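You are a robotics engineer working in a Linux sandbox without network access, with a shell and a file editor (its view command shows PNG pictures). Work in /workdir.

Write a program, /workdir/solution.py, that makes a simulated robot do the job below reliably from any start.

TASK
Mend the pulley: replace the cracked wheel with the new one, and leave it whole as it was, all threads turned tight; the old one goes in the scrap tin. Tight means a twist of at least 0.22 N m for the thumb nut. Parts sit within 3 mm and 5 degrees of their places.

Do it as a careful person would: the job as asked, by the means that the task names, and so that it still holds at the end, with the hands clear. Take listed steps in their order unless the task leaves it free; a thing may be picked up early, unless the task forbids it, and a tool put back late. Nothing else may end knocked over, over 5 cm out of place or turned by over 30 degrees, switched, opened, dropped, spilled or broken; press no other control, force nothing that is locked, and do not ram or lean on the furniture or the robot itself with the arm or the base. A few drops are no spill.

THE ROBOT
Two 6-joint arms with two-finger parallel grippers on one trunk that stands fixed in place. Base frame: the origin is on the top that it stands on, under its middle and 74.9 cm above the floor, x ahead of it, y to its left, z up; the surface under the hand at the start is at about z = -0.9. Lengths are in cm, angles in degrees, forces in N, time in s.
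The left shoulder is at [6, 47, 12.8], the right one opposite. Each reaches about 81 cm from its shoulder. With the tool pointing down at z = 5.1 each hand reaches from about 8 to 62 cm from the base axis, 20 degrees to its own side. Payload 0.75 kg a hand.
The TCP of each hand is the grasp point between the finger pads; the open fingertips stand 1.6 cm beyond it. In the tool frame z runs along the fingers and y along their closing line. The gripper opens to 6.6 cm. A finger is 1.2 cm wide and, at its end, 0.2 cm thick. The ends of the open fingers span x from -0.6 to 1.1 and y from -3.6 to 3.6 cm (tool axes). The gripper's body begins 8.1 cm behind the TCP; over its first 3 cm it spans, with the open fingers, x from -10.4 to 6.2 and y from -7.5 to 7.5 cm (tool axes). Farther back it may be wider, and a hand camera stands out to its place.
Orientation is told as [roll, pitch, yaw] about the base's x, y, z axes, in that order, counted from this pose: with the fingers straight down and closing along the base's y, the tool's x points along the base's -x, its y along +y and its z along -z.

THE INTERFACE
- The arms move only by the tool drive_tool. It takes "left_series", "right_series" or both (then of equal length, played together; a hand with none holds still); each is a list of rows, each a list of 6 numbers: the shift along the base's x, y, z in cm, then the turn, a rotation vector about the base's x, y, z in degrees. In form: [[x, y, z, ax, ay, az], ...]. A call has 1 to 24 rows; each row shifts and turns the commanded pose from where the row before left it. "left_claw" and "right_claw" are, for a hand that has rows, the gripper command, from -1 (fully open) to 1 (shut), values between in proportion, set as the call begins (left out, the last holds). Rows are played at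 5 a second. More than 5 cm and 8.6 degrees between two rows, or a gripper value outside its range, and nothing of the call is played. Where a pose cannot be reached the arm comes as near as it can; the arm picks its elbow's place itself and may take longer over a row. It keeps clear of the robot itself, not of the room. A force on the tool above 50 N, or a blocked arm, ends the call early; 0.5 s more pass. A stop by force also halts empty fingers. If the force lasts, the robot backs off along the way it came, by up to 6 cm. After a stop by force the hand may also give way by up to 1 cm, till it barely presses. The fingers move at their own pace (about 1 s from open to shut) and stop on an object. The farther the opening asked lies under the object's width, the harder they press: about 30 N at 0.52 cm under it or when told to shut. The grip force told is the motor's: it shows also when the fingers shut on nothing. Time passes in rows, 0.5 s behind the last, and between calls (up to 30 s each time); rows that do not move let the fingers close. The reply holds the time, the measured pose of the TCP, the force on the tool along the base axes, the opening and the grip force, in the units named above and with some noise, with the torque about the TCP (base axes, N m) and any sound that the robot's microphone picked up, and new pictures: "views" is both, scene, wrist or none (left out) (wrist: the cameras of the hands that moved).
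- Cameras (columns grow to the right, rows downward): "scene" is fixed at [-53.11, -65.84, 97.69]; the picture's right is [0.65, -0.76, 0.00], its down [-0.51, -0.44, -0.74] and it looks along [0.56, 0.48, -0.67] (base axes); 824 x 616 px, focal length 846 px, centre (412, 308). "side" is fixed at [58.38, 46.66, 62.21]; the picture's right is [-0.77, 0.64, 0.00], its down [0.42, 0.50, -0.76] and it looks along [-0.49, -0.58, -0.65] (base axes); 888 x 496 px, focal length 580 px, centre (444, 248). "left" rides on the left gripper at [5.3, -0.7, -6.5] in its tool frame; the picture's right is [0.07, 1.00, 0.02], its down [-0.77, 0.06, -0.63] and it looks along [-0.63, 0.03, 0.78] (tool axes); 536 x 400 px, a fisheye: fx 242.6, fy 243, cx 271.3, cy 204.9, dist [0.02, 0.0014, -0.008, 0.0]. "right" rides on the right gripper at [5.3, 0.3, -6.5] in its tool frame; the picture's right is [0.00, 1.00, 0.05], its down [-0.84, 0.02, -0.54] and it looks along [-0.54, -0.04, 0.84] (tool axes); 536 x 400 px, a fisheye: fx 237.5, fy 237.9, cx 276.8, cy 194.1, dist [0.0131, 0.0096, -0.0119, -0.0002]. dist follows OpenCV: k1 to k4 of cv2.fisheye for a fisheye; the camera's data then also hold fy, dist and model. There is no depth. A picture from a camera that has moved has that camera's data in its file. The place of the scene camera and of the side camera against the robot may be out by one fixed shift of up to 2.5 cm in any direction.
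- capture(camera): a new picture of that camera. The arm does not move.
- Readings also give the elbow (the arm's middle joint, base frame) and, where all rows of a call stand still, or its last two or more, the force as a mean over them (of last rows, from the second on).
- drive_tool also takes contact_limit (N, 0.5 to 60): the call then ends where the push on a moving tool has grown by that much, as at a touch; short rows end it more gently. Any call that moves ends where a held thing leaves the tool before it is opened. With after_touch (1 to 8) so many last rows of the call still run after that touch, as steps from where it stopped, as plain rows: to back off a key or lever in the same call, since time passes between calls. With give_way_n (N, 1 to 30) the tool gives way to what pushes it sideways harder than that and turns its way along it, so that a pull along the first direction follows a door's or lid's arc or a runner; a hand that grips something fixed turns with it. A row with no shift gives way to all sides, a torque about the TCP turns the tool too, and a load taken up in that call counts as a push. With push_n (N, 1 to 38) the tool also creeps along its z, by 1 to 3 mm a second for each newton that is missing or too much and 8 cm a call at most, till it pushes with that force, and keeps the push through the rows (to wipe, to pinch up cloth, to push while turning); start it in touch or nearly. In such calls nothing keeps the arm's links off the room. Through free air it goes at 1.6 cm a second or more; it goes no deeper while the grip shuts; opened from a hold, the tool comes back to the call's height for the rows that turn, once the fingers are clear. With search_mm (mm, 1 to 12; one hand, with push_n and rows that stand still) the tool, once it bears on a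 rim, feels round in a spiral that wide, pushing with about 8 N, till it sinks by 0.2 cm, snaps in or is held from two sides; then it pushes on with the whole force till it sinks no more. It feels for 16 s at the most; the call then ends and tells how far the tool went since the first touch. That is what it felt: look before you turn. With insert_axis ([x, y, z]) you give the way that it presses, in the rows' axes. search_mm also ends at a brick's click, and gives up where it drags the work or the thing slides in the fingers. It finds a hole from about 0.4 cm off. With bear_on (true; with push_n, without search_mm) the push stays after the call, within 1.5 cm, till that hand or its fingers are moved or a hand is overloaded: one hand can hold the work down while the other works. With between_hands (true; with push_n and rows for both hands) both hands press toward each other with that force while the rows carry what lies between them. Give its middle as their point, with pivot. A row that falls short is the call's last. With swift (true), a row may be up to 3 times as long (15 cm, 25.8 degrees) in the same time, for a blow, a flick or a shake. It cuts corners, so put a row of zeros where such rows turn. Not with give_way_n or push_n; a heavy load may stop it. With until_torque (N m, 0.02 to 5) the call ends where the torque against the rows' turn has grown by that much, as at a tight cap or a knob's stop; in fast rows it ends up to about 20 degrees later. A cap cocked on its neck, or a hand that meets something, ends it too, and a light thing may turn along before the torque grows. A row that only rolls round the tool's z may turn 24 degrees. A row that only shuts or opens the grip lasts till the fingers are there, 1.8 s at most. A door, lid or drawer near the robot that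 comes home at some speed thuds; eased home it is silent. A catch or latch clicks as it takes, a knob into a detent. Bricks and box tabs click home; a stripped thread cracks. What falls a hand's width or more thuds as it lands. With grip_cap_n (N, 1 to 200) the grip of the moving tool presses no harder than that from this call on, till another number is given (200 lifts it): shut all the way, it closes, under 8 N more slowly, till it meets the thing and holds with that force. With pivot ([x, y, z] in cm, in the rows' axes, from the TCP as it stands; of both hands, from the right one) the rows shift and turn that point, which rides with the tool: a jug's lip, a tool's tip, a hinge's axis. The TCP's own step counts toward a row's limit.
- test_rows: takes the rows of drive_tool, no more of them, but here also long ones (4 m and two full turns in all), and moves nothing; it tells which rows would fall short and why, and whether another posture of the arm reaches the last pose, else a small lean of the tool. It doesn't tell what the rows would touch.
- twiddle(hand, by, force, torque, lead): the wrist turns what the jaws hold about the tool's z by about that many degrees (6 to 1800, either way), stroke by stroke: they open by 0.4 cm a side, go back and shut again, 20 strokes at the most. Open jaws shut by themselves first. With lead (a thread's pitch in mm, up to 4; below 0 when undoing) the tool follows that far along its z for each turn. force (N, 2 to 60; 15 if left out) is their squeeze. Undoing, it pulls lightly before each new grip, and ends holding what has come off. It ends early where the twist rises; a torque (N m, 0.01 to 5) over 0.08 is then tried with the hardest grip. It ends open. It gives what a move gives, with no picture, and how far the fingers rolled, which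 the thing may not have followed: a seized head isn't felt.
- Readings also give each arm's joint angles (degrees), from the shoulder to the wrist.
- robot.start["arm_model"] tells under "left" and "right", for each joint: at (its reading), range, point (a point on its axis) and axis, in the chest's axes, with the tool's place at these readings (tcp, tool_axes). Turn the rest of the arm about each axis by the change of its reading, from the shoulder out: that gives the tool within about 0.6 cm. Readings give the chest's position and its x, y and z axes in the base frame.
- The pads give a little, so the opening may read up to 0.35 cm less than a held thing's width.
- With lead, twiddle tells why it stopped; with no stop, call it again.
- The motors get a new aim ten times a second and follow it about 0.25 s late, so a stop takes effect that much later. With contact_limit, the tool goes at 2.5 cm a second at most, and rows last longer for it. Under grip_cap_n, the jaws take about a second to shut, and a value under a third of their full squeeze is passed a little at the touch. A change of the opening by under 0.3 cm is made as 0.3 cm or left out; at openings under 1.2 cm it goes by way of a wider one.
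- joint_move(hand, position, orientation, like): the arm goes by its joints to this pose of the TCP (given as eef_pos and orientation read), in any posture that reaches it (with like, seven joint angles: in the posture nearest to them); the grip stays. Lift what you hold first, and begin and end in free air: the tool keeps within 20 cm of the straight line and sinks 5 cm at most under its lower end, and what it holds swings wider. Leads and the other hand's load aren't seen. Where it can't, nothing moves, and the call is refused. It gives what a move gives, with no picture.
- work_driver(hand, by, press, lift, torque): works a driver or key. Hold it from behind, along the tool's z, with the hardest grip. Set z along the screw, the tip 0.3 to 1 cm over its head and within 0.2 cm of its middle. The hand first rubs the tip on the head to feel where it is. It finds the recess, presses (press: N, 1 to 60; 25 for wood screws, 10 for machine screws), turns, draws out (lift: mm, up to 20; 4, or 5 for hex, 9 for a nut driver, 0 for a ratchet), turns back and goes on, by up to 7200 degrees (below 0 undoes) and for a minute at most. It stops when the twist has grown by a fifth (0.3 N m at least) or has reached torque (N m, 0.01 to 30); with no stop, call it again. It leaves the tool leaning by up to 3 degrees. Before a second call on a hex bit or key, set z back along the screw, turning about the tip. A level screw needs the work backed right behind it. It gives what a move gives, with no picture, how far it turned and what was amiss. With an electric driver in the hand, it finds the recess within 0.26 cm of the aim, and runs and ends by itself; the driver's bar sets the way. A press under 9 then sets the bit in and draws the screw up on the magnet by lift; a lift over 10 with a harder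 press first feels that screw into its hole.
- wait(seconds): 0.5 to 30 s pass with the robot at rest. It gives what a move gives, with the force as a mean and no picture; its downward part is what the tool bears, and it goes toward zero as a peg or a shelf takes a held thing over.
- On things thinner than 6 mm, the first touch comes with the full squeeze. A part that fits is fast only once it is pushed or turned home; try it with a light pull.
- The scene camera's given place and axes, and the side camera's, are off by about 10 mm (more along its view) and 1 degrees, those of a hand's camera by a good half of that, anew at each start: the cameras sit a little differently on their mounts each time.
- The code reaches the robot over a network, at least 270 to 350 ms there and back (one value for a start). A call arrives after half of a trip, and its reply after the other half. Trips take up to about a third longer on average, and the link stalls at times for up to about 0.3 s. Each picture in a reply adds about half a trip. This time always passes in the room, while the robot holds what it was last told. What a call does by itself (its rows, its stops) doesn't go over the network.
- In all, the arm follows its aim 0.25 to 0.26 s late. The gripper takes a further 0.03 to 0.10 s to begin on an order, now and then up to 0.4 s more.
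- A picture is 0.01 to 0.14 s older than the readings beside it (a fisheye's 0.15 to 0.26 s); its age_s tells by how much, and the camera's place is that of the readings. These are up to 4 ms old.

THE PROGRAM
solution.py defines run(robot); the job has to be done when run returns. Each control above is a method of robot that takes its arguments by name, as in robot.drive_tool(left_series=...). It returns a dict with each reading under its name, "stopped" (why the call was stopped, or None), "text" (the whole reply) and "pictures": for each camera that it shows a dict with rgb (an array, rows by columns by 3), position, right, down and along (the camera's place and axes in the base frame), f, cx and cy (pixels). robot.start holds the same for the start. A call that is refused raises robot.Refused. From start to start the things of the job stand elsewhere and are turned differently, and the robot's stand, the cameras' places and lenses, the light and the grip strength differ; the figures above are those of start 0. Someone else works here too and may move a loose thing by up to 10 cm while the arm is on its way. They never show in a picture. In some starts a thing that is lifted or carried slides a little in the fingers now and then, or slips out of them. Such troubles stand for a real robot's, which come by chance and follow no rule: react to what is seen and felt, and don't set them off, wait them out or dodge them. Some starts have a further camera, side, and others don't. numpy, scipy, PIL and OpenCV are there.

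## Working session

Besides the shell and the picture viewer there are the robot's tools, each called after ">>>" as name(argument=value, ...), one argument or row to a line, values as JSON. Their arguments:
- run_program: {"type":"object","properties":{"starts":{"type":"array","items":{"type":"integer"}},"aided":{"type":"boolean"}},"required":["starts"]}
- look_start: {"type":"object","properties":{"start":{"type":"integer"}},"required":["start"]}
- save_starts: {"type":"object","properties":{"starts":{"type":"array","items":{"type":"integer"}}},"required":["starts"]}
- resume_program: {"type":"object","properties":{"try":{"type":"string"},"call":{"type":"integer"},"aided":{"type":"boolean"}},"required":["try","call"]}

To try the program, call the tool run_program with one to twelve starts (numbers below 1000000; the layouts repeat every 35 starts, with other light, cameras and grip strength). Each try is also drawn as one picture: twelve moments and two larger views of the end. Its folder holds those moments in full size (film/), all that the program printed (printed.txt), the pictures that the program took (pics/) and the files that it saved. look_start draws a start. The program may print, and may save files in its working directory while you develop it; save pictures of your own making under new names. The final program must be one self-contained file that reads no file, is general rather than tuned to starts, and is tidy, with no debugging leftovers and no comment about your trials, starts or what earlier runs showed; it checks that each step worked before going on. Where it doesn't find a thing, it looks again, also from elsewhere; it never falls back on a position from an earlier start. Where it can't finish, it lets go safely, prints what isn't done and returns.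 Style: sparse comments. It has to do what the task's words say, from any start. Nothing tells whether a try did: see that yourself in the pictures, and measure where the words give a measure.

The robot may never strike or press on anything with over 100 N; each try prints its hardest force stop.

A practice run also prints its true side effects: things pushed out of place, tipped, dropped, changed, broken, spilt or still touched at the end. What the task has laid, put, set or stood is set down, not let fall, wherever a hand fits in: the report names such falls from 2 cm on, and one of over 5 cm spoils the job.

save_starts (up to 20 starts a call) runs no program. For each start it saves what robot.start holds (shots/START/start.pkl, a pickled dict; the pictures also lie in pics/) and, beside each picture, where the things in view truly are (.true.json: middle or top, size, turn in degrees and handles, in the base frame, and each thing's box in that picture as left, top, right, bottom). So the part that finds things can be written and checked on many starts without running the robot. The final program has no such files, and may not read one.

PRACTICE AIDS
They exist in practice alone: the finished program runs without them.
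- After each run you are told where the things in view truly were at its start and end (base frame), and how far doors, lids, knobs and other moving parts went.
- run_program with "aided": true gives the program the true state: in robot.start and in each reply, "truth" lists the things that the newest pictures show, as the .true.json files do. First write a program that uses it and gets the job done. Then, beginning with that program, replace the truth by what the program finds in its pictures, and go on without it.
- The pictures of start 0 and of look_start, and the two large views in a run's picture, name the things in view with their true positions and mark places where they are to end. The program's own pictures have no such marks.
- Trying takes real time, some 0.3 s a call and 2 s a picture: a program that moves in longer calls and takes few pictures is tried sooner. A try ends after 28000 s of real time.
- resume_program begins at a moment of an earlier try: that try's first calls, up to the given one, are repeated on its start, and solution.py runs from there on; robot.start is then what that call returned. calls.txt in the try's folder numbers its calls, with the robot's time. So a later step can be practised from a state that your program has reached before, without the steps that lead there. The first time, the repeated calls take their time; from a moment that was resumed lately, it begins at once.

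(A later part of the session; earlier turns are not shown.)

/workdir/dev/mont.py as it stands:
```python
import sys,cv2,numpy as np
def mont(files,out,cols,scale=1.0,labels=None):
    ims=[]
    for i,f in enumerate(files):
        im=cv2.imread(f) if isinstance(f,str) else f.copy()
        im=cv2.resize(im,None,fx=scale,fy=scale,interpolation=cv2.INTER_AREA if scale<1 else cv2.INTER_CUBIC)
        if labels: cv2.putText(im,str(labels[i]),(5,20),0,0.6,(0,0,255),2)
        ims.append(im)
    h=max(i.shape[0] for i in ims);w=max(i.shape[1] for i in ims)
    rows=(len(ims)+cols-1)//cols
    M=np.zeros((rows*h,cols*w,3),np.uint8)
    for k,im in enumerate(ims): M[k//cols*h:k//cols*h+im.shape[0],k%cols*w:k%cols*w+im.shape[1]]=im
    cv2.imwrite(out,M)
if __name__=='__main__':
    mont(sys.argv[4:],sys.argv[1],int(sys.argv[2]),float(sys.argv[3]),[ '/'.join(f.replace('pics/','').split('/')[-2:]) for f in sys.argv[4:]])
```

View /workdir/pics/m.jpg

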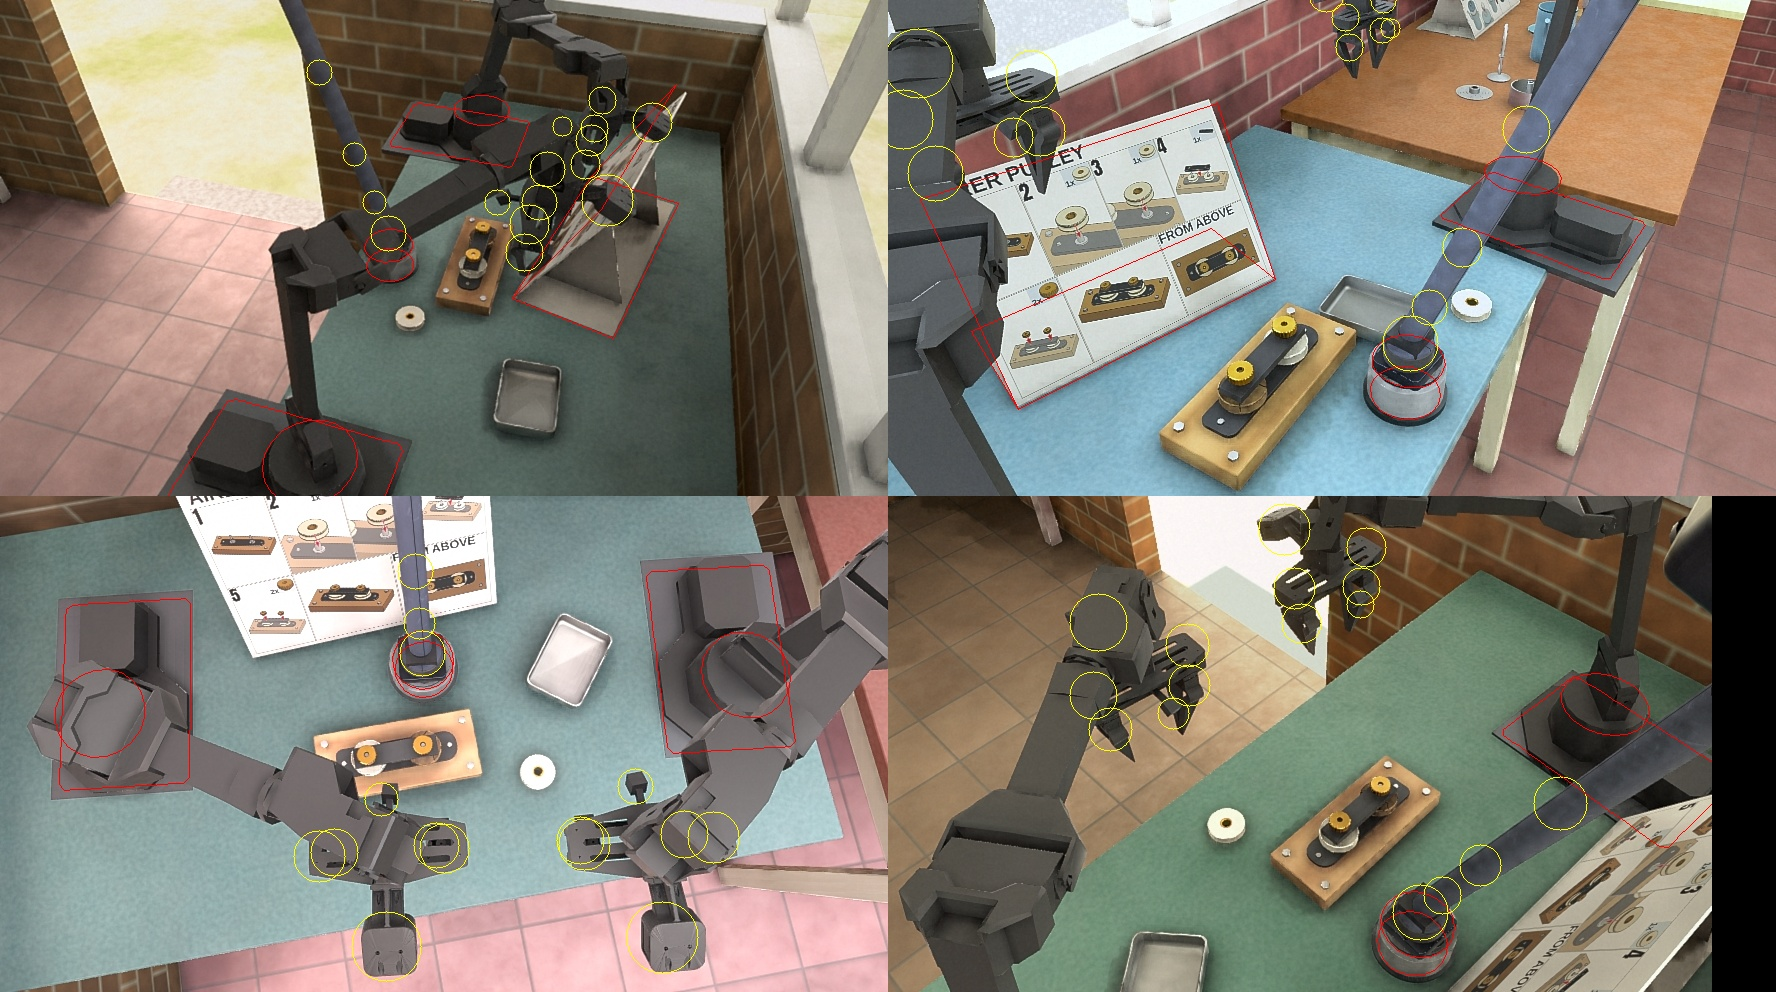

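```bash
cd /workdir && ls && ls src dev runs && cat src/10_geom.py
```

```text
dev
pics
runs
shots
solution.py
src
start0
dev:
a1.py
a2.py
a3.py
a4.py
a5.py
arm1.py
ba0.pkl
base.py
c1.py
c2.py
c3.py
c4.py
c5.py
c6.py
c7.py
c8.py
cam.py
fits.pkl
kin.py
lib.py
mont.py
mounts.pkl
summ.py
z.py

runs:
003_start0
004_start0
005_start0
005_start16
005_start23
005_start25
006_start0
007_start0
008_start1
008_start10
008_start20
008_start24
008_start3
008_start31

src:
10_geom.py
20_vision.py
"""Replace the cracked wheel of the airer pulley. Lengths in cm, angles in radians."""
import cv2
import numpy as np
from scipy.optimize import least_squares
from scipy.spatial.transform import Rotation

DEG = np.pi / 180
UP = np.array([0.0, 0.0, 1.0])
FINGERS_DOWN = np.diag([-1.0, 1.0, -1.0])


class Trouble(Exception):
    """A step did not work."""


# ---------------------------------------------------------------- geometry

def frame(position=(0, 0, 0), rotation=None):
    pose = np.eye(4)
    pose[:3, 3] = position
    if rotation is not None:
        pose[:3, :3] = rotation
    return pose


def turn(vector):
    return cv2.Rodrigues(np.array(vector, float))[0]


def turn_of(rotation):
    return Rotation.from_matrix(rotation).as_rotvec()


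def level(position, yaw=0.0):
    return frame(position, turn(UP * yaw))


def hand_down(position, yaw):
    return frame(position, turn(UP * yaw) @ FINGERS_DOWN)


def yaw_of(pose):
    return np.arctan2(-pose[0, 1], pose[1, 1])


def inverse(pose):
    return frame(-pose[:3, 3] @ pose[:3, :3], pose[:3, :3].T)


def carry(pose, points):
    return np.asarray(points, float) @ pose[:3, :3].T + pose[:3, 3]


def nudged(pose, change):
    """The pose shifted by change[:3] and turned on the spot by change[3:]."""
    rotation = turn(change[3:6]) if len(change) > 3 else np.eye(3)
    return frame(pose[:3, 3] + change[:3], rotation @ pose[:3, :3])


def gap(pose, origin):
    return np.r_[pose[:3, 3] - origin[:3, 3], turn_of(pose[:3, :3] @ origin[:3, :3].T)]


def wrap(angle, period=2 * np.pi):
    return (angle + period / 2) % period - period / 2


def norm(vectors):
    return np.linalg.norm(vectors, axis=-1)


def at_height(xy, z):
    xy = np.asarray(xy, float)
    return np.concatenate([xy, np.broadcast_to(z, xy.shape[:-1])[..., None]], -1)


class Prism:
    """An upright box with rounded corners; a disc is the fully rounded case."""

    def __init__(self, half, radius, low, high, centre=(0, 0)):
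        self.half, self.centre = np.array(half, float), np.array(centre, float)
        self.radius, self.low, self.high = radius, low, high

    def distance(self, xy):
        d = np.abs(xy - self.centre) - self.half + self.radius
        return norm(np.maximum(d, 0)) + np.minimum(d.max(-1), 0) - self.radius

    def outline(self, count):
        """Evenly spread rim points and their outward normals."""
        core, arc = self.half - self.radius, self.radius * np.pi / 2
        ends = np.cumsum(np.array([0, arc, 2 * core[0], arc, 2 * core[1], arc, 2 * core[0], arc, 2 * core[1]]) + 1e-9)
        way = (np.arange(count) + 0.5) / count * ends[-1]
        angle = np.interp(way, ends, np.array([0, 1, 1, 2, 2, 3, 3, 4, 4]) * np.pi / 2)
        x = np.interp(way, ends, [1, 1, -1, -1, -1, -1, 1, 1, 1])
        y = np.interp(way, ends, [1, 1, 1, 1, -1, -1, -1, -1, 1])
        normals = np.c_[np.cos(angle), np.sin(angle)]
        return self.centre + np.c_[x, y] * core + self.radius * normals, normals

    def hides(self, points, eye, margin=0.25):
        hidden = np.zeros(len(points), bool)
        for z in np.linspace(self.low, self.high, 4):
            part = (z - points[:, 2]) / (eye[2] - points[:, 2])
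            crossing = points[:, :2] + part[:, None] * (eye[:2] - points[:, :2])
            hidden |= (part > 0) & (part < 1) & (self.distance(crossing) < margin)
        return hidden


def disc(radius, low, high, centre=(0, 0)):
    return Prism((radius, radius), radius, low, high, centre)


class Shot:
    """A picture and the pose of its camera."""

    def __init__(self, picture, pose=None):
        self.rgb = picture["rgb"].astype(np.float32)
        self.focal = np.array([picture["f"], picture.get("fy", picture["f"])])
        self.centre = np.array([picture["cx"], picture["cy"]])
        self.dist = picture["dist"] if picture.get("model") == "fisheye" else None
        axes = np.array([picture["right"], picture["down"], picture["along"]]).T
        self.pose = frame(picture["position"], Rotation.from_matrix(axes).as_matrix()) if pose is None else pose
        self.clear = np.ones(self.rgb.shape[:2], np.float32)

    def pixels(self, points, pose=None):
        p = carry(inverse(self.pose if pose is None else pose), points)
        if self.dist is None:
            scale = 1 / np.maximum(p[..., 2], 1e-3)
        else:
            radius = np.hypot(p[..., 0], p[..., 1]) + 1e-9
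            angle = np.arctan2(radius, p[..., 2])
            scale = angle * np.polyval([*self.dist[::-1], 1], np.minimum(angle, 1.4) ** 2) / radius
        return self.centre + self.focal * p[..., :2] * scale[..., None]


def sample(image, pixels):
    grid = np.clip(pixels, -9, 9999).astype(np.float32)
    if grid.ndim == 2:
        return cv2.remap(image, grid[None], None, cv2.INTER_LINEAR)[0]
    return cv2.remap(image, grid, None, cv2.INTER_LINEAR)
```

```bash
cd /workdir && cat src/20_vision.py
```

```text
# ---------------------------------------------------------------- shapes
# The pulley at scale 1, on the table, with x along the board.

STUDS = np.array([[-4.4, 0.0], [4.4, 0.0]])
STUD_TOP = 7.6
PITCH = 0.125
BOARD = Prism((12.96, 5.48), 0.15, 0.0, 2.9)
PLATE = Prism((9.73, 2.37), 1.3, 3.15, 3.65)
BOLTS = [disc(0.51, 2.9, 3.4, (x, y)) for x in (-11.43, 11.43) for y in (-3.83, 3.83)]
RIVETS = [disc(0.32, 3.65, 3.9, (x, 0)) for x in (-8.6, 8.6)]
WHEELS = [disc(2.8, 3.9, 5.4, stud) for stud in STUDS]
STRAP = Prism((6.6, 1.6), 0.1, 5.6, 6.6)
NUTS = [disc(1.48, 8.05, 8.05, stud) for stud in STUDS]
BORES = [disc(0.41, 8.2, 8.2, stud) for stud in STUDS]
POSTS = [disc(0.5, 3.5, STUD_TOP, stud) for stud in STUDS]

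WARM = np.array([1.0, 0.0, -1.0])
BRIGHT = np.array([0.35, 0.45, 0.2])
RED = np.array([1.0, 0.0, -0.3])

# One finger in tool axes, y counted outward from its pad: ridge, two tip corners, far edge.
FINGER = np.array([[1.6, 2.4, -2.4], [0.75, 0.0, 1.6], [-0.15, 0.0, 1.6], [-1.1, 0.0, -5.0]])


def finger_points(points, opening, side):
    return (points + [0, opening / 2, 0]) * [1, side, 1]


def mask_fingers(shot, mount, opening, margin=9):
    rows, columns = shot.clear.shape
    v, u = np.mgrid[:rows, :columns]
    shot.clear[np.hypot(u - shot.centre[0], v - shot.centre[1]) > min(1.06 * shot.focal[0], 250)] = 0
    for side in (1, -1):
        line = np.concatenate([np.linspace(a, b, 5) for a, b in zip(FINGER[:-1], FINGER[1:])])
        line = np.r_[[[3.3, 8.0, -3.0], [3.0, 3.0, -3.0]], line, [[-1.2, 0.0, -9.0]]]
        edge = shot.pixels(finger_points(line, opening, side), mount)
        corner = [[edge[-1, 0], rows + 50], [columns / 2 + side * columns, rows + 50]]
        polygon = np.r_[edge, corner].round().astype(np.int32)
        cv2.fillPoly(shot.clear, [polygon], 0)
        cv2.polylines(shot.clear, [polygon], True, 0, 2 * margin)


# ---------------------------------------------------------------- edge fitting

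class Edges:
    """Model points matched with the picture's edges, where a colour channel falls outward."""

    def __init__(self, shot, view, points, along, outward, channels, reach, weights=1.0, masked=True):
        at = shot.pixels(points, view)
        tangents = shot.pixels(points + 0.02 * along, view) - at
        normals = tangents[:, ::-1] * [1, -1] / (norm(tangents)[:, None] + 1e-9)
        normals *= np.sign(np.sum(normals * (shot.pixels(points + 0.02 * outward, view) - at), 1))[:, None]
        steps = np.arange(-reach - 3, reach + 3.1, 0.5)
        profile = np.einsum("nsc,nc->ns", sample(shot.rgb, at[:, None] + steps[:, None] * normals[:, None]), channels)
        fall = profile[:, :-4] - profile[:, 4:]
        steps = steps[2:-2]
        peak = 4 + np.argmax((fall * (1 - 0.4 * np.abs(steps) / reach))[:, 4:-4], 1)
        window = peak[:, None] + np.arange(-4, 5)
        near = np.take_along_axis(fall, window, 1)
        strength = near[:, 4]
        mass = np.maximum(near - 0.5 * strength[:, None], 0) + 1e-6
        found = at + normals * (np.sum(mass * steps[window], 1) / mass.sum(1))[:, None]
        inside = np.all((at > 4) & (at < np.array(shot.clear.shape[::-1]) - 5), 1)
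        visible = inside & ((sample(shot.clear, at) > 0.99) | (not masked))
        keep = visible & (strength > 5)
        self.shot, self.expected = shot, int(visible.sum())
        self.points, self.found, self.normals = points[keep], found[keep], normals[keep]
        self.weights = (weights * np.clip(strength / 25, 0.3, 1))[keep]
        self.keep = keep

    def misses(self, view):
        return np.sum((self.shot.pixels(self.points, view) - self.found) * self.normals, 1)

    def residuals(self, view, scale):
        r = self.misses(view) / scale
        return self.weights * r / (1 + r * r) ** 0.4

    def agreement(self, view):
        return np.sum(np.abs(self.misses(view)) < 1.2) / max(self.expected, 15)


def rim_edges(shot, view, rims, solids, reach):
    """Edges along the silhouettes of rims, a list of (prism, channel, number of points)."""
    eye, rows = view[:3, 3], []
    for k, (prism, channel, count) in enumerate(rims):
        xy, normals = prism.outline(count)
        facing = np.sum((eye[:2] - xy) * normals, 1) > 0
        points = at_height(xy, np.where(facing, prism.low, prism.high))
        seen = np.ones(count, bool)
        for solid in solids:
            if solid is not prism and solid.high > prism.low:
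                seen &= ~solid.hides(points + 0.01 * UP, eye)
        weights = np.where(facing & (prism.high - prism.low > 0.8), 0.3, 1.0)
        rows.append(np.c_[points, at_height(normals, 0), np.tile(channel, (count, 1)), weights, np.full(count, k), np.arange(count), facing][seen])
    rows = np.concatenate(rows)
    e = Edges(shot, view, rows[:, :3], np.cross(UP, rows[:, 3:6]), rows[:, 3:6], rows[:, 6:9], reach, rows[:, 9])
    e.ids = rows[e.keep, 10:].astype(int)
    return e


def fit(edges_at, view_of, spread, reaches=(9, 5, 3, 2)):
    """Find the parameters, near zero by spread, at which view_of puts the model on its edges."""
    spread = np.array(spread, float)
    x = np.zeros(len(spread))
    for reach in reaches:
        edges = edges_at(view_of(x * spread), reach)
        x = least_squares(lambda y: np.r_[edges.residuals(view_of(y * spread), reach / 4), y], x,
                          method="lm", xtol=1e-3, ftol=1e-3).x
    fit.edges = edges
    return x * spread, edges.agreement(view_of(x * spread))


def view_from(camera, pose, scale):
    """The camera's pose in the frame and the units of a model."""
    view = inverse(pose) @ camera
    view[:3, 3] /= scale
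    return view


# ---------------------------------------------------------------- search on the table

class Grid:
    """A level map of the table."""

    def __init__(self, x_range, y_range, cell):
        self.cell = cell
        self.xy = np.stack(np.meshgrid(np.arange(*x_range, cell), np.arange(*y_range, cell)), -1)

    def view(self, shot, layer, z):
        pixels = shot.pixels(at_height(self.xy, z))
        return sample(layer * shot.clear, pixels)

    def mean_over(self, image, offsets, yaw):
        cells = np.round(offsets @ turn(UP * yaw)[:2, :2].T / self.cell).astype(int)
        size = np.abs(cells).max()
        kernel = np.zeros((2 * size + 1, 2 * size + 1), np.float32)
        np.add.at(kernel, (cells[:, 1] + size, cells[:, 0] + size), 1 / len(cells))
        return cv2.filter2D(image, -1, kernel, borderType=cv2.BORDER_CONSTANT)

    def lookup(self, image, xy):
        return sample(image, (np.asarray(xy) - self.xy[0, 0]) / self.cell)


def ramp(value, no, yes):
    return np.clip((value - no) / (yes - no), 0, 1)


def colour_layers(shot):
    """How much each pixel looks like each material, from -1 to 1, judged against the table's colour."""
    log = np.log(cv2.GaussianBlur(shot.rgb, (0, 0), 0.8) + 8)
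    tones = np.dstack([log[..., 1], log[..., 0] - log[..., 1], log[..., 1] - log[..., 2]])
    pixels = shot.pixels(at_height(Grid((0, 34), (-34, 34), 0.7).xy, -0.5))
    seen = sample(tones, pixels)[sample(shot.clear, pixels) > 0.99]
    if len(seen) < 50:
        seen = tones[shot.clear > 0]
    table = np.median(seen[seen[:, 1] < np.percentile(seen[:, 1], 12) + 0.05], 0)
    light, red, yellow = np.moveaxis(tones - table, -1, 0)
    foreign = ramp(red, 0.05, 0.11)
    grey = foreign * ramp(yellow, 0.38, 0.24) * ramp(red, 0.44, 0.36)
    layers = {
        "table": (1 - foreign) * ramp(yellow, 0.35, 0.2),
        "wood": ramp(red, 0.22, 0.34) * ramp(yellow, 0.05, 0.18),
        "brass": foreign * ramp(yellow, 0.3, 0.9),
        "gold": foreign * ramp(yellow, 0.2, 0.45),
        "dark": grey * ramp(light, 0.0, -0.25),
        "white": grey * ramp(light, 0.05, 0.3),
        "steel": grey * ramp(light, -0.55, -0.25),
    }
    return {name: (2 * layer - 1).astype(np.float32) for name, layer in layers.items()}


def ring(half, radius, count):
    return Prism(np.broadcast_to(half, 2), radius, 0, 0).outline(count)[0]


def match(shot, grid, pattern, table_z, scale, yaws):
    """Score a pattern, a list of (layer, heights, offsets, weight), over the grid: best score and its yaw."""
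    if not hasattr(shot, "layers"):
        shot.layers = colour_layers(shot)
    maps = [np.max([grid.view(shot, shot.layers[name], table_z + z * scale) for z in heights], 0)
            for name, heights, _, _ in pattern]
    scores = np.array([sum(weight * grid.mean_over(image, offsets * scale, yaw)
                           for image, (_, _, offsets, weight) in zip(maps, pattern)) for yaw in yaws])
    return scores.max(0) / sum(abs(row[3]) for row in pattern), np.asarray(yaws)[scores.argmax(0)]


def best(grid, scores, yaws):
    cell = np.unravel_index(np.argmax(cv2.GaussianBlur(scores, (0, 0), 0.7)), scores.shape)
    return scores[cell], grid.xy[cell], yaws[cell]


PULLEY_PATTERN = [
    ("wood", [2.9], np.r_[ring((12.0, 4.6), 0.3, 40), ring((10.6, 3.4), 1.0, 30)], 1.0),
    ("table", [0.0, 2.9], ring((13.4, 5.9), 0.5, 50), 1.0),
    ("dark", [6.6], ring((2.2, 1.0), 0.5, 14), 0.5),
    ("brass", [8.2], np.concatenate([ring(1.0, 1.0, 8) + stud for stud in STUDS]), 0.8),
]
```

```bash
cd /workdir && cat dev/lib.py dev/kin.py dev/base.py dev/arm1.py; cat solution.py | tail -120
```

```text
import glob,json,pickle,sys,time
sys.path.insert(0,'/workdir/dev')
for _f in sorted(glob.glob('/workdir/src/*.py')): exec(compile(open(_f).read(),_f,'exec'))
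from mont import mont
np.set_printoptions(precision=2,suppress=True,linewidth=200)
def truth(i):
    T={}
    for j in (i%35,i%35+35):
      for f in glob.glob(f'/workdir/shots/{j}/pics/*.true.json'):
        for t in json.load(open(f))['things']:
            if 'centre' not in t:
                T.setdefault(t['name'],dict(t,centre=t['top']));continue
            n=t['name']
            if n=='wheel': n='new' if t['centre'][2]<2 else 'good'
            T[n]=t
    T['s']=T['pulley strap']['size'][0]/13.2;T['z0']=T['new']['foot_top_z'][0]
    T['B']=level([*T['pulley strap']['centre'][:2],T['z0']],(T['pulley strap']['yaw']%180)*DEG)
    return T
def start(i): return pickle.load(open(f'/workdir/shots/{i}/start.pkl','rb'))
def bgr(x): return np.clip(x[...,::-1],0,255).astype(np.uint8).copy()
import numpy as np
from scipy.spatial.transform import Rotation as Rot
R0=np.diag([-1.,1,-1])
J6=[0,1,3,4,5,6]
class Kin:
    def __init__(s,start,h):
        m=start['arm_model'][h]; c=np.array([0,0,start['chest position'][2]])
        s.at=np.radians(m['at'])[J6]; s.pt=np.array(m['point'])[J6]+c
        s.ax=np.array(m['axis'])[J6]; s.ax/=np.linalg.norm(s.ax,axis=1)[:,None]
        s.p=np.array(m['tcp'])+c; s.R=Rot.from_matrix(np.array(m['tool_axes']).T).as_matrix()
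    def fk(s,q):
        R=np.eye(3);t=np.zeros(3);A=[];P=[]
        Rs=Rot.from_rotvec(s.ax*(q-s.at)[:,None]).as_matrix()
        for j in range(6):
            A.append(R@s.ax[j]);P.append(R@s.pt[j]+t)
            t=t+R@(s.pt[j]-Rs[j]@s.pt[j]);R=R@Rs[j]
        p=R@s.p+t;A=np.array(A);P=np.array(P)
        s.P=P
        return p,R@s.R,np.vstack([np.cross(A,p-P).T,A.T])
    def ik(s,p,R,q):
        q=q.copy()
        for i in range(30):
            p1,R1,J=s.fk(q)
            e=np.r_[p-p1,Rot.from_matrix(R@R1.T).as_rotvec()]
            d=np.linalg.solve(J,e); q+=d/max(1,np.abs(d).max()/0.3)
            if np.abs(d).max()<1e-7:break
        return q
def rd(o,h):
    return np.array(o[h+'_eef_pos'],float),Rot.from_euler('xyz',o[h+'_orientation'],degrees=True).as_matrix()@R0,np.radians(o[h+'_joint angles'])[J6]
import numpy as np, pickle, time
from scipy.spatial.transform import Rotation as Rot
R0=np.diag([-1.,1,-1])
class Log:
    def __init__(s,robot):
        s.r=robot; s.start=robot.start; s.Refused=robot.Refused; s.log=[('start',{},robot.start)]; s.last=robot.start
    def __getattr__(s,n):
        f=getattr(s.r,n)
        def g(**k):
            o=f(**k); s.log.append((n,k,o))
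            if 'left_eef_pos' in o: s.last=o
            return o
        return g
    def save(s):
        pickle.dump(s.log,open('log.pkl','wb'))
def pose(o,h):
    return np.array(o[h+'_eef_pos'],float), Rot.from_euler('xyz',o[h+'_orientation'],degrees=True)
def short(o,h):
    return f"t={o['time']} p={o[h+'_eef_pos']} o={o[h+'_orientation']} F={o[h+'_force']} T={o[h+'_wrist_torque']} w={o[h+'_gripper_width']} g={o[h+'_gripper_force']} q={o[h+'_joint angles']} stop={o['stopped']}"
def rel(r,h,d,rv=(0,0,0),step=2.5,ang=8,still=0,**k):
    d=np.array(d,float);rv=np.array(rv,float)
    n=max(1,int(np.ceil(max(np.linalg.norm(d)/step,np.linalg.norm(rv)/ang))))
    rows=[list(np.r_[d,rv]/n)]*n+[[0]*6]*still
    while rows:
        kk=dict(k)
        if len(rows)>24: kk.pop('views',None)
        o=r.drive_tool(**{h+'_series':rows[:24]},**kk); rows=rows[24:]
    print(np.round(d,2),np.round(rv,1),short(o,h))
    return o
def go(r,h,p,e,**k):
    p0,r0=pose(r.last,h)
    rv=(Rot.from_euler('xyz',e,degrees=True)*r0.inv()).as_rotvec(degrees=True)
    return rel(r,h,np.array(p)-p0,rv,**k)
SL=np.radians([0.3,0.6,0.45,0.2,0.3,0.4])
class A:
    def __init__(s,r,h):
        s.r=r;s.h=h;s.K=Kin(r.start,h);p,R,q=rd(r.start,h)
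        s.c=s.K.ik(p+[0,0,0.9],R0,q);s.rec=[];s.mid=s.c-s.q();s.tq=s.q()
    def q(s):
        p,R,q=rd(s.r.last,s.h);return s.K.ik(p,R,q)
    def play(s,cs,claw=None,**k):
        rows=[];p,R,_=s.K.fk(s.c)
        if claw is not None:k[s.h+'_claw']=claw/3.3*-1+1
        for c in cs:
            p1,R1,_=s.K.fk(c);rows.append([float(v) for v in np.r_[p1-p,Rot.from_matrix(R1@R.T).as_rotvec(degrees=True)]]);p,R=p1,R1
        while rows:
            kk=dict(k)
            if len(rows)>24:kk.pop('views',None)
            o=s.r.drive_tool(**{s.h+'_series':rows[:24]},**kk);rows=rows[24:]
        s.c=cs[-1];s.rec.append((s.c.copy(),s.q(),len(s.r.log)-1))
        print(len(s.r.log)-1,short(o,s.h).split(' q=')[0],'lag',np.round(np.degrees(s.c-s.q()-s.mid),1),o['stopped'] or '',[l for l in o['text'].split('\n') if not l.startswith(('left','right','chest','time'))] or '')
        return o
    def to(s,p,yaw=None,q5=None,n=1,learn=True,step=1.5,**k):
        for it in range(n):
            q=s.q();p0=s.K.fk(q)[0]
            if yaw is None:
                t=s.K.ik(np.array(p,float),R0,np.r_[q[:5],q[0]]);t[5]=q[5] if q5 is None else np.radians(q5)
            else:
                t=s.K.ik(np.array(p,float),Rot.from_euler('z',yaw,degrees=True).as_matrix()@R0,q);t[5]=(t[5]+np.pi)%(2*np.pi)-np.pi
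            if it and np.linalg.norm(p0-p)<0.08:break
            m=max(2,int(np.ceil(max(np.linalg.norm(p0-p)/step,np.degrees(abs(t[5]-q[5]))/20))))
            sg=np.clip((t-q)/np.radians(0.15),-1,1)
            o=s.play([q+(t-q)*(i+1)/m+s.mid+sg*SL for i in range(m)],swift=True,**k)
            q1=s.q();mv=np.abs(q1-q)>np.radians(0.25)
            lag=s.c-q1
            if learn: s.mid=np.where(mv,0.4*s.mid+0.6*(lag-np.sign(q1-q)*SL),np.clip(s.mid,lag-SL*0.7,lag+SL*0.7))
        return o
    def still(s,n=1,**k): return s.play([s.c]*n,**k)
    def relax(s,**k): return s.play([s.q()+s.mid],**k)
    def roll(s,deg,dz=0,rate=22,**k):
        n=int(np.ceil(abs(deg)/rate));d=np.linalg.solve(s.K.fk(s.c)[2],[0,0,dz,0,0,0]);d[5]+=np.radians(deg)*(1 if s.h=='left' else -1)
        return s.play([s.c+d*(i+1)/n for i in range(n)],swift=True,**k)
def tr(o,names=('thumb nut',)):
    print('   ',[(t['name'],t['centre'],t['yaw'],t['tilt']) for t in o.get('truth',[]) if t['name'] in names])
        pickle.dump(s.log,open('log.pkl','wb'))
def pose(o,h):
    return np.array(o[h+'_eef_pos'],float), Rot.from_euler('xyz',o[h+'_orientation'],degrees=True)
def short(o,h):
    return f"t={o['time']} p={o[h+'_eef_pos']} o={o[h+'_orientation']} F={o[h+'_force']} T={o[h+'_wrist_torque']} w={o[h+'_gripper_width']} g={o[h+'_gripper_force']} q={o[h+'_joint angles']} stop={o['stopped']}"
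def rel(r,h,d,rv=(0,0,0),step=2.5,ang=8,still=0,**k):
    d=np.array(d,float);rv=np.array(rv,float)
    n=max(1,int(np.ceil(max(np.linalg.norm(d)/step,np.linalg.norm(rv)/ang))))
    rows=[list(np.r_[d,rv]/n)]*n+[[0]*6]*still
    while rows:
        kk=dict(k)
        if len(rows)>24: kk.pop('views',None)
        o=r.drive_tool(**{h+'_series':rows[:24]},**kk); rows=rows[24:]
    print(np.round(d,2),np.round(rv,1),short(o,h))
    return o
def go(r,h,p,e,**k):
    p0,r0=pose(r.last,h)
    rv=(Rot.from_euler('xyz',e,degrees=True)*r0.inv()).as_rotvec(degrees=True)
    return rel(r,h,np.array(p)-p0,rv,**k)
import numpy as np
from scipy.spatial.transform import Rotation as Rot
R0=np.diag([-1.,1,-1])
J6=[0,1,3,4,5,6]
class Kin:
    def __init__(s,start,h):
        m=start['arm_model'][h]; c=np.array([0,0,start['chest position'][2]])
        s.at=np.radians(m['at'])[J6]; s.pt=np.array(m['point'])[J6]+c
        s.ax=np.array(m['axis'])[J6]; s.ax/=np.linalg.norm(s.ax,axis=1)[:,None]
        s.p=np.array(m['tcp'])+c; s.R=Rot.from_matrix(np.array(m['tool_axes']).T).as_matrix()
    def fk(s,q):
        R=np.eye(3);t=np.zeros(3);A=[];P=[]
        Rs=Rot.from_rotvec(s.ax*(q-s.at)[:,None]).as_matrix()
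        for j in range(6):
            A.append(R@s.ax[j]);P.append(R@s.pt[j]+t)
            t=t+R@(s.pt[j]-Rs[j]@s.pt[j]);R=R@Rs[j]
        p=R@s.p+t;A=np.array(A);P=np.array(P)
        s.P=P
        return p,R@s.R,np.vstack([np.cross(A,p-P).T,A.T])
    def ik(s,p,R,q):
        q=q.copy()
        for i in range(30):
            p1,R1,J=s.fk(q)
            e=np.r_[p-p1,Rot.from_matrix(R@R1.T).as_rotvec()]
            d=np.linalg.solve(J,e); q+=d/max(1,np.abs(d).max()/0.3)
            if np.abs(d).max()<1e-7:break
        return q
def rd(o,h):
    return np.array(o[h+'_eef_pos'],float),Rot.from_euler('xyz',o[h+'_orientation'],degrees=True).as_matrix()@R0,np.radians(o[h+'_joint angles'])[J6]
SL=np.radians([0.3,0.6,0.45,0.2,0.3,0.4])
class A:
    def __init__(s,r,h):
        s.r=r;s.h=h;s.K=Kin(r.start,h);p,R,q=rd(r.start,h)
        s.c=s.K.ik(p+[0,0,0.9],R0,q);s.rec=[];s.mid=s.c-s.q();s.tq=s.q()
    def q(s):
        p,R,q=rd(s.r.last,s.h);return s.K.ik(p,R,q)
    def play(s,cs,claw=None,**k):
        rows=[];p,R,_=s.K.fk(s.c)
        if claw is not None:k[s.h+'_claw']=claw/3.3*-1+1
        for c in cs:
            p1,R1,_=s.K.fk(c);rows.append([float(v) for v in np.r_[p1-p,Rot.from_matrix(R1@R.T).as_rotvec(degrees=True)]]);p,R=p1,R1
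        while rows:
            kk=dict(k)
            if len(rows)>24:kk.pop('views',None)
            o=s.r.drive_tool(**{s.h+'_series':rows[:24]},**kk);rows=rows[24:]
        s.c=cs[-1];s.rec.append((s.c.copy(),s.q(),len(s.r.log)-1))

        return o
    def to(s,p,yaw=None,q5=None,n=1,learn=True,step=1.5,**k):
        for it in range(n):
            q=s.q();p0=s.K.fk(q)[0]
            if yaw is None:
                t=s.K.ik(np.array(p,float),R0,np.r_[q[:5],q[0]]);t[5]=q[5] if q5 is None else np.radians(q5)
            else:
                t=s.K.ik(np.array(p,float),Rot.from_euler('z',yaw,degrees=True).as_matrix()@R0,q);t[5]=(t[5]+np.pi)%(2*np.pi)-np.pi
            if it and np.linalg.norm(p0-p)<0.08:break
            m=max(2,int(np.ceil(max(np.linalg.norm(p0-p)/step,np.degrees(abs(t[5]-q[5]))/20))))
            sg=np.clip((t-q)/np.radians(0.15),-1,1)
            o=s.play([q+(t-q)*(i+1)/m+s.mid+sg*SL for i in range(m)],swift=True,**k)
            q1=s.q();mv=np.abs(q1-q)>np.radians(0.25)
            lag=s.c-q1
            if learn: s.mid=np.where(mv,0.4*s.mid+0.6*(lag-np.sign(q1-q)*SL),np.clip(s.mid,lag-SL*0.7,lag+SL*0.7))
        return o
    def still(s,n=1,**k): return s.play([s.c]*n,**k)
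    def relax(s,**k): return s.play([s.q()+s.mid],**k)
    def roll(s,deg,dz=0,rate=22,**k):
        n=int(np.ceil(abs(deg)/rate));d=np.linalg.solve(s.K.fk(s.c)[2],[0,0,dz,0,0,0]);d[5]+=np.radians(deg)*(1 if s.h=='left' else -1)
        return s.play([s.c+d*(i+1)/n for i in range(n)],swift=True,**k)
def tr(o,names=('thumb nut',)):
    print('   ',[(t['name'],t['centre'],t['yaw'],t['tilt']) for t in o.get('truth',[]) if t['name'] in names])
def run(robot):
    r=Log(robot)
    try:
        st=np.array([t for t in robot.start['truth'] if t['name']=='pulley strap'][0]['centre'])
        arms={h:A(r,h) for h in('left','right')}
        for h,sg in(('left',1),('right',-1)):
            a=arms[h];p=a.K.fk(a.q())[0]
            a.to([22,sg*max(sg*p[1],10),max(26,p[2])],yaw=0,step=3)
            a.to([20,sg*22,25],yaw=0,step=3);a.still(views='wrist')
            a.to([7,sg*23,25],yaw=0,step=3);a.still(views='wrist')
            a.to([16,sg*31,25],yaw=0,step=3)
        r.capture(camera='scene')
        h='left' if st[1]>0 else 'right';a=arms[h];sg=np.sign(st[1])
        a.to([max(st[0],16),st[1],22],yaw=0,step=3);a.still(views='wrist')
        for y,w in((0,6.6),(-60,3),(-120,4.8),(-180,6.6),(-230,0.5),(60,6.6)):
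            a.to(st+[0,0,7],yaw=y*sg,claw=w,step=2.5);a.still(2,views='wrist')
        a.to(st+[0,0,7],yaw=0,n=3);a.relax();c=a.c.copy()
        up=np.linalg.solve(a.K.fk(c)[2],[0,0,1,0,0,0])
        pats={'up':[c+up,c+2*up,c+2*up,c+up,c],
          'all':[c+3*SL*[1,-1,1,1,-1,1]]*3+[c],
          'deg':[c+SL*[1,-1,1,1,-1,1]*k*(-1)**i for i,k in enumerate(np.linspace(2.5,0.7,8)) for _ in range(2)]+[c],
          'tiny':[c+1e-4,c+2e-4,c]}
        out={}
        for n,p in pats.items():
            Q=[];P=[]
            for i in range(6):
                o=a.play(p);Q.append(np.degrees(a.q()-c+a.mid));P.append(o[h+'_eef_pos'])
            out[n]=(np.array(Q),np.array(P))
        pickle.dump((h,out,{h:a.rec for h,a in arms.items()}),open('rec2.pkl','wb'))
    finally:
        r.save()
```

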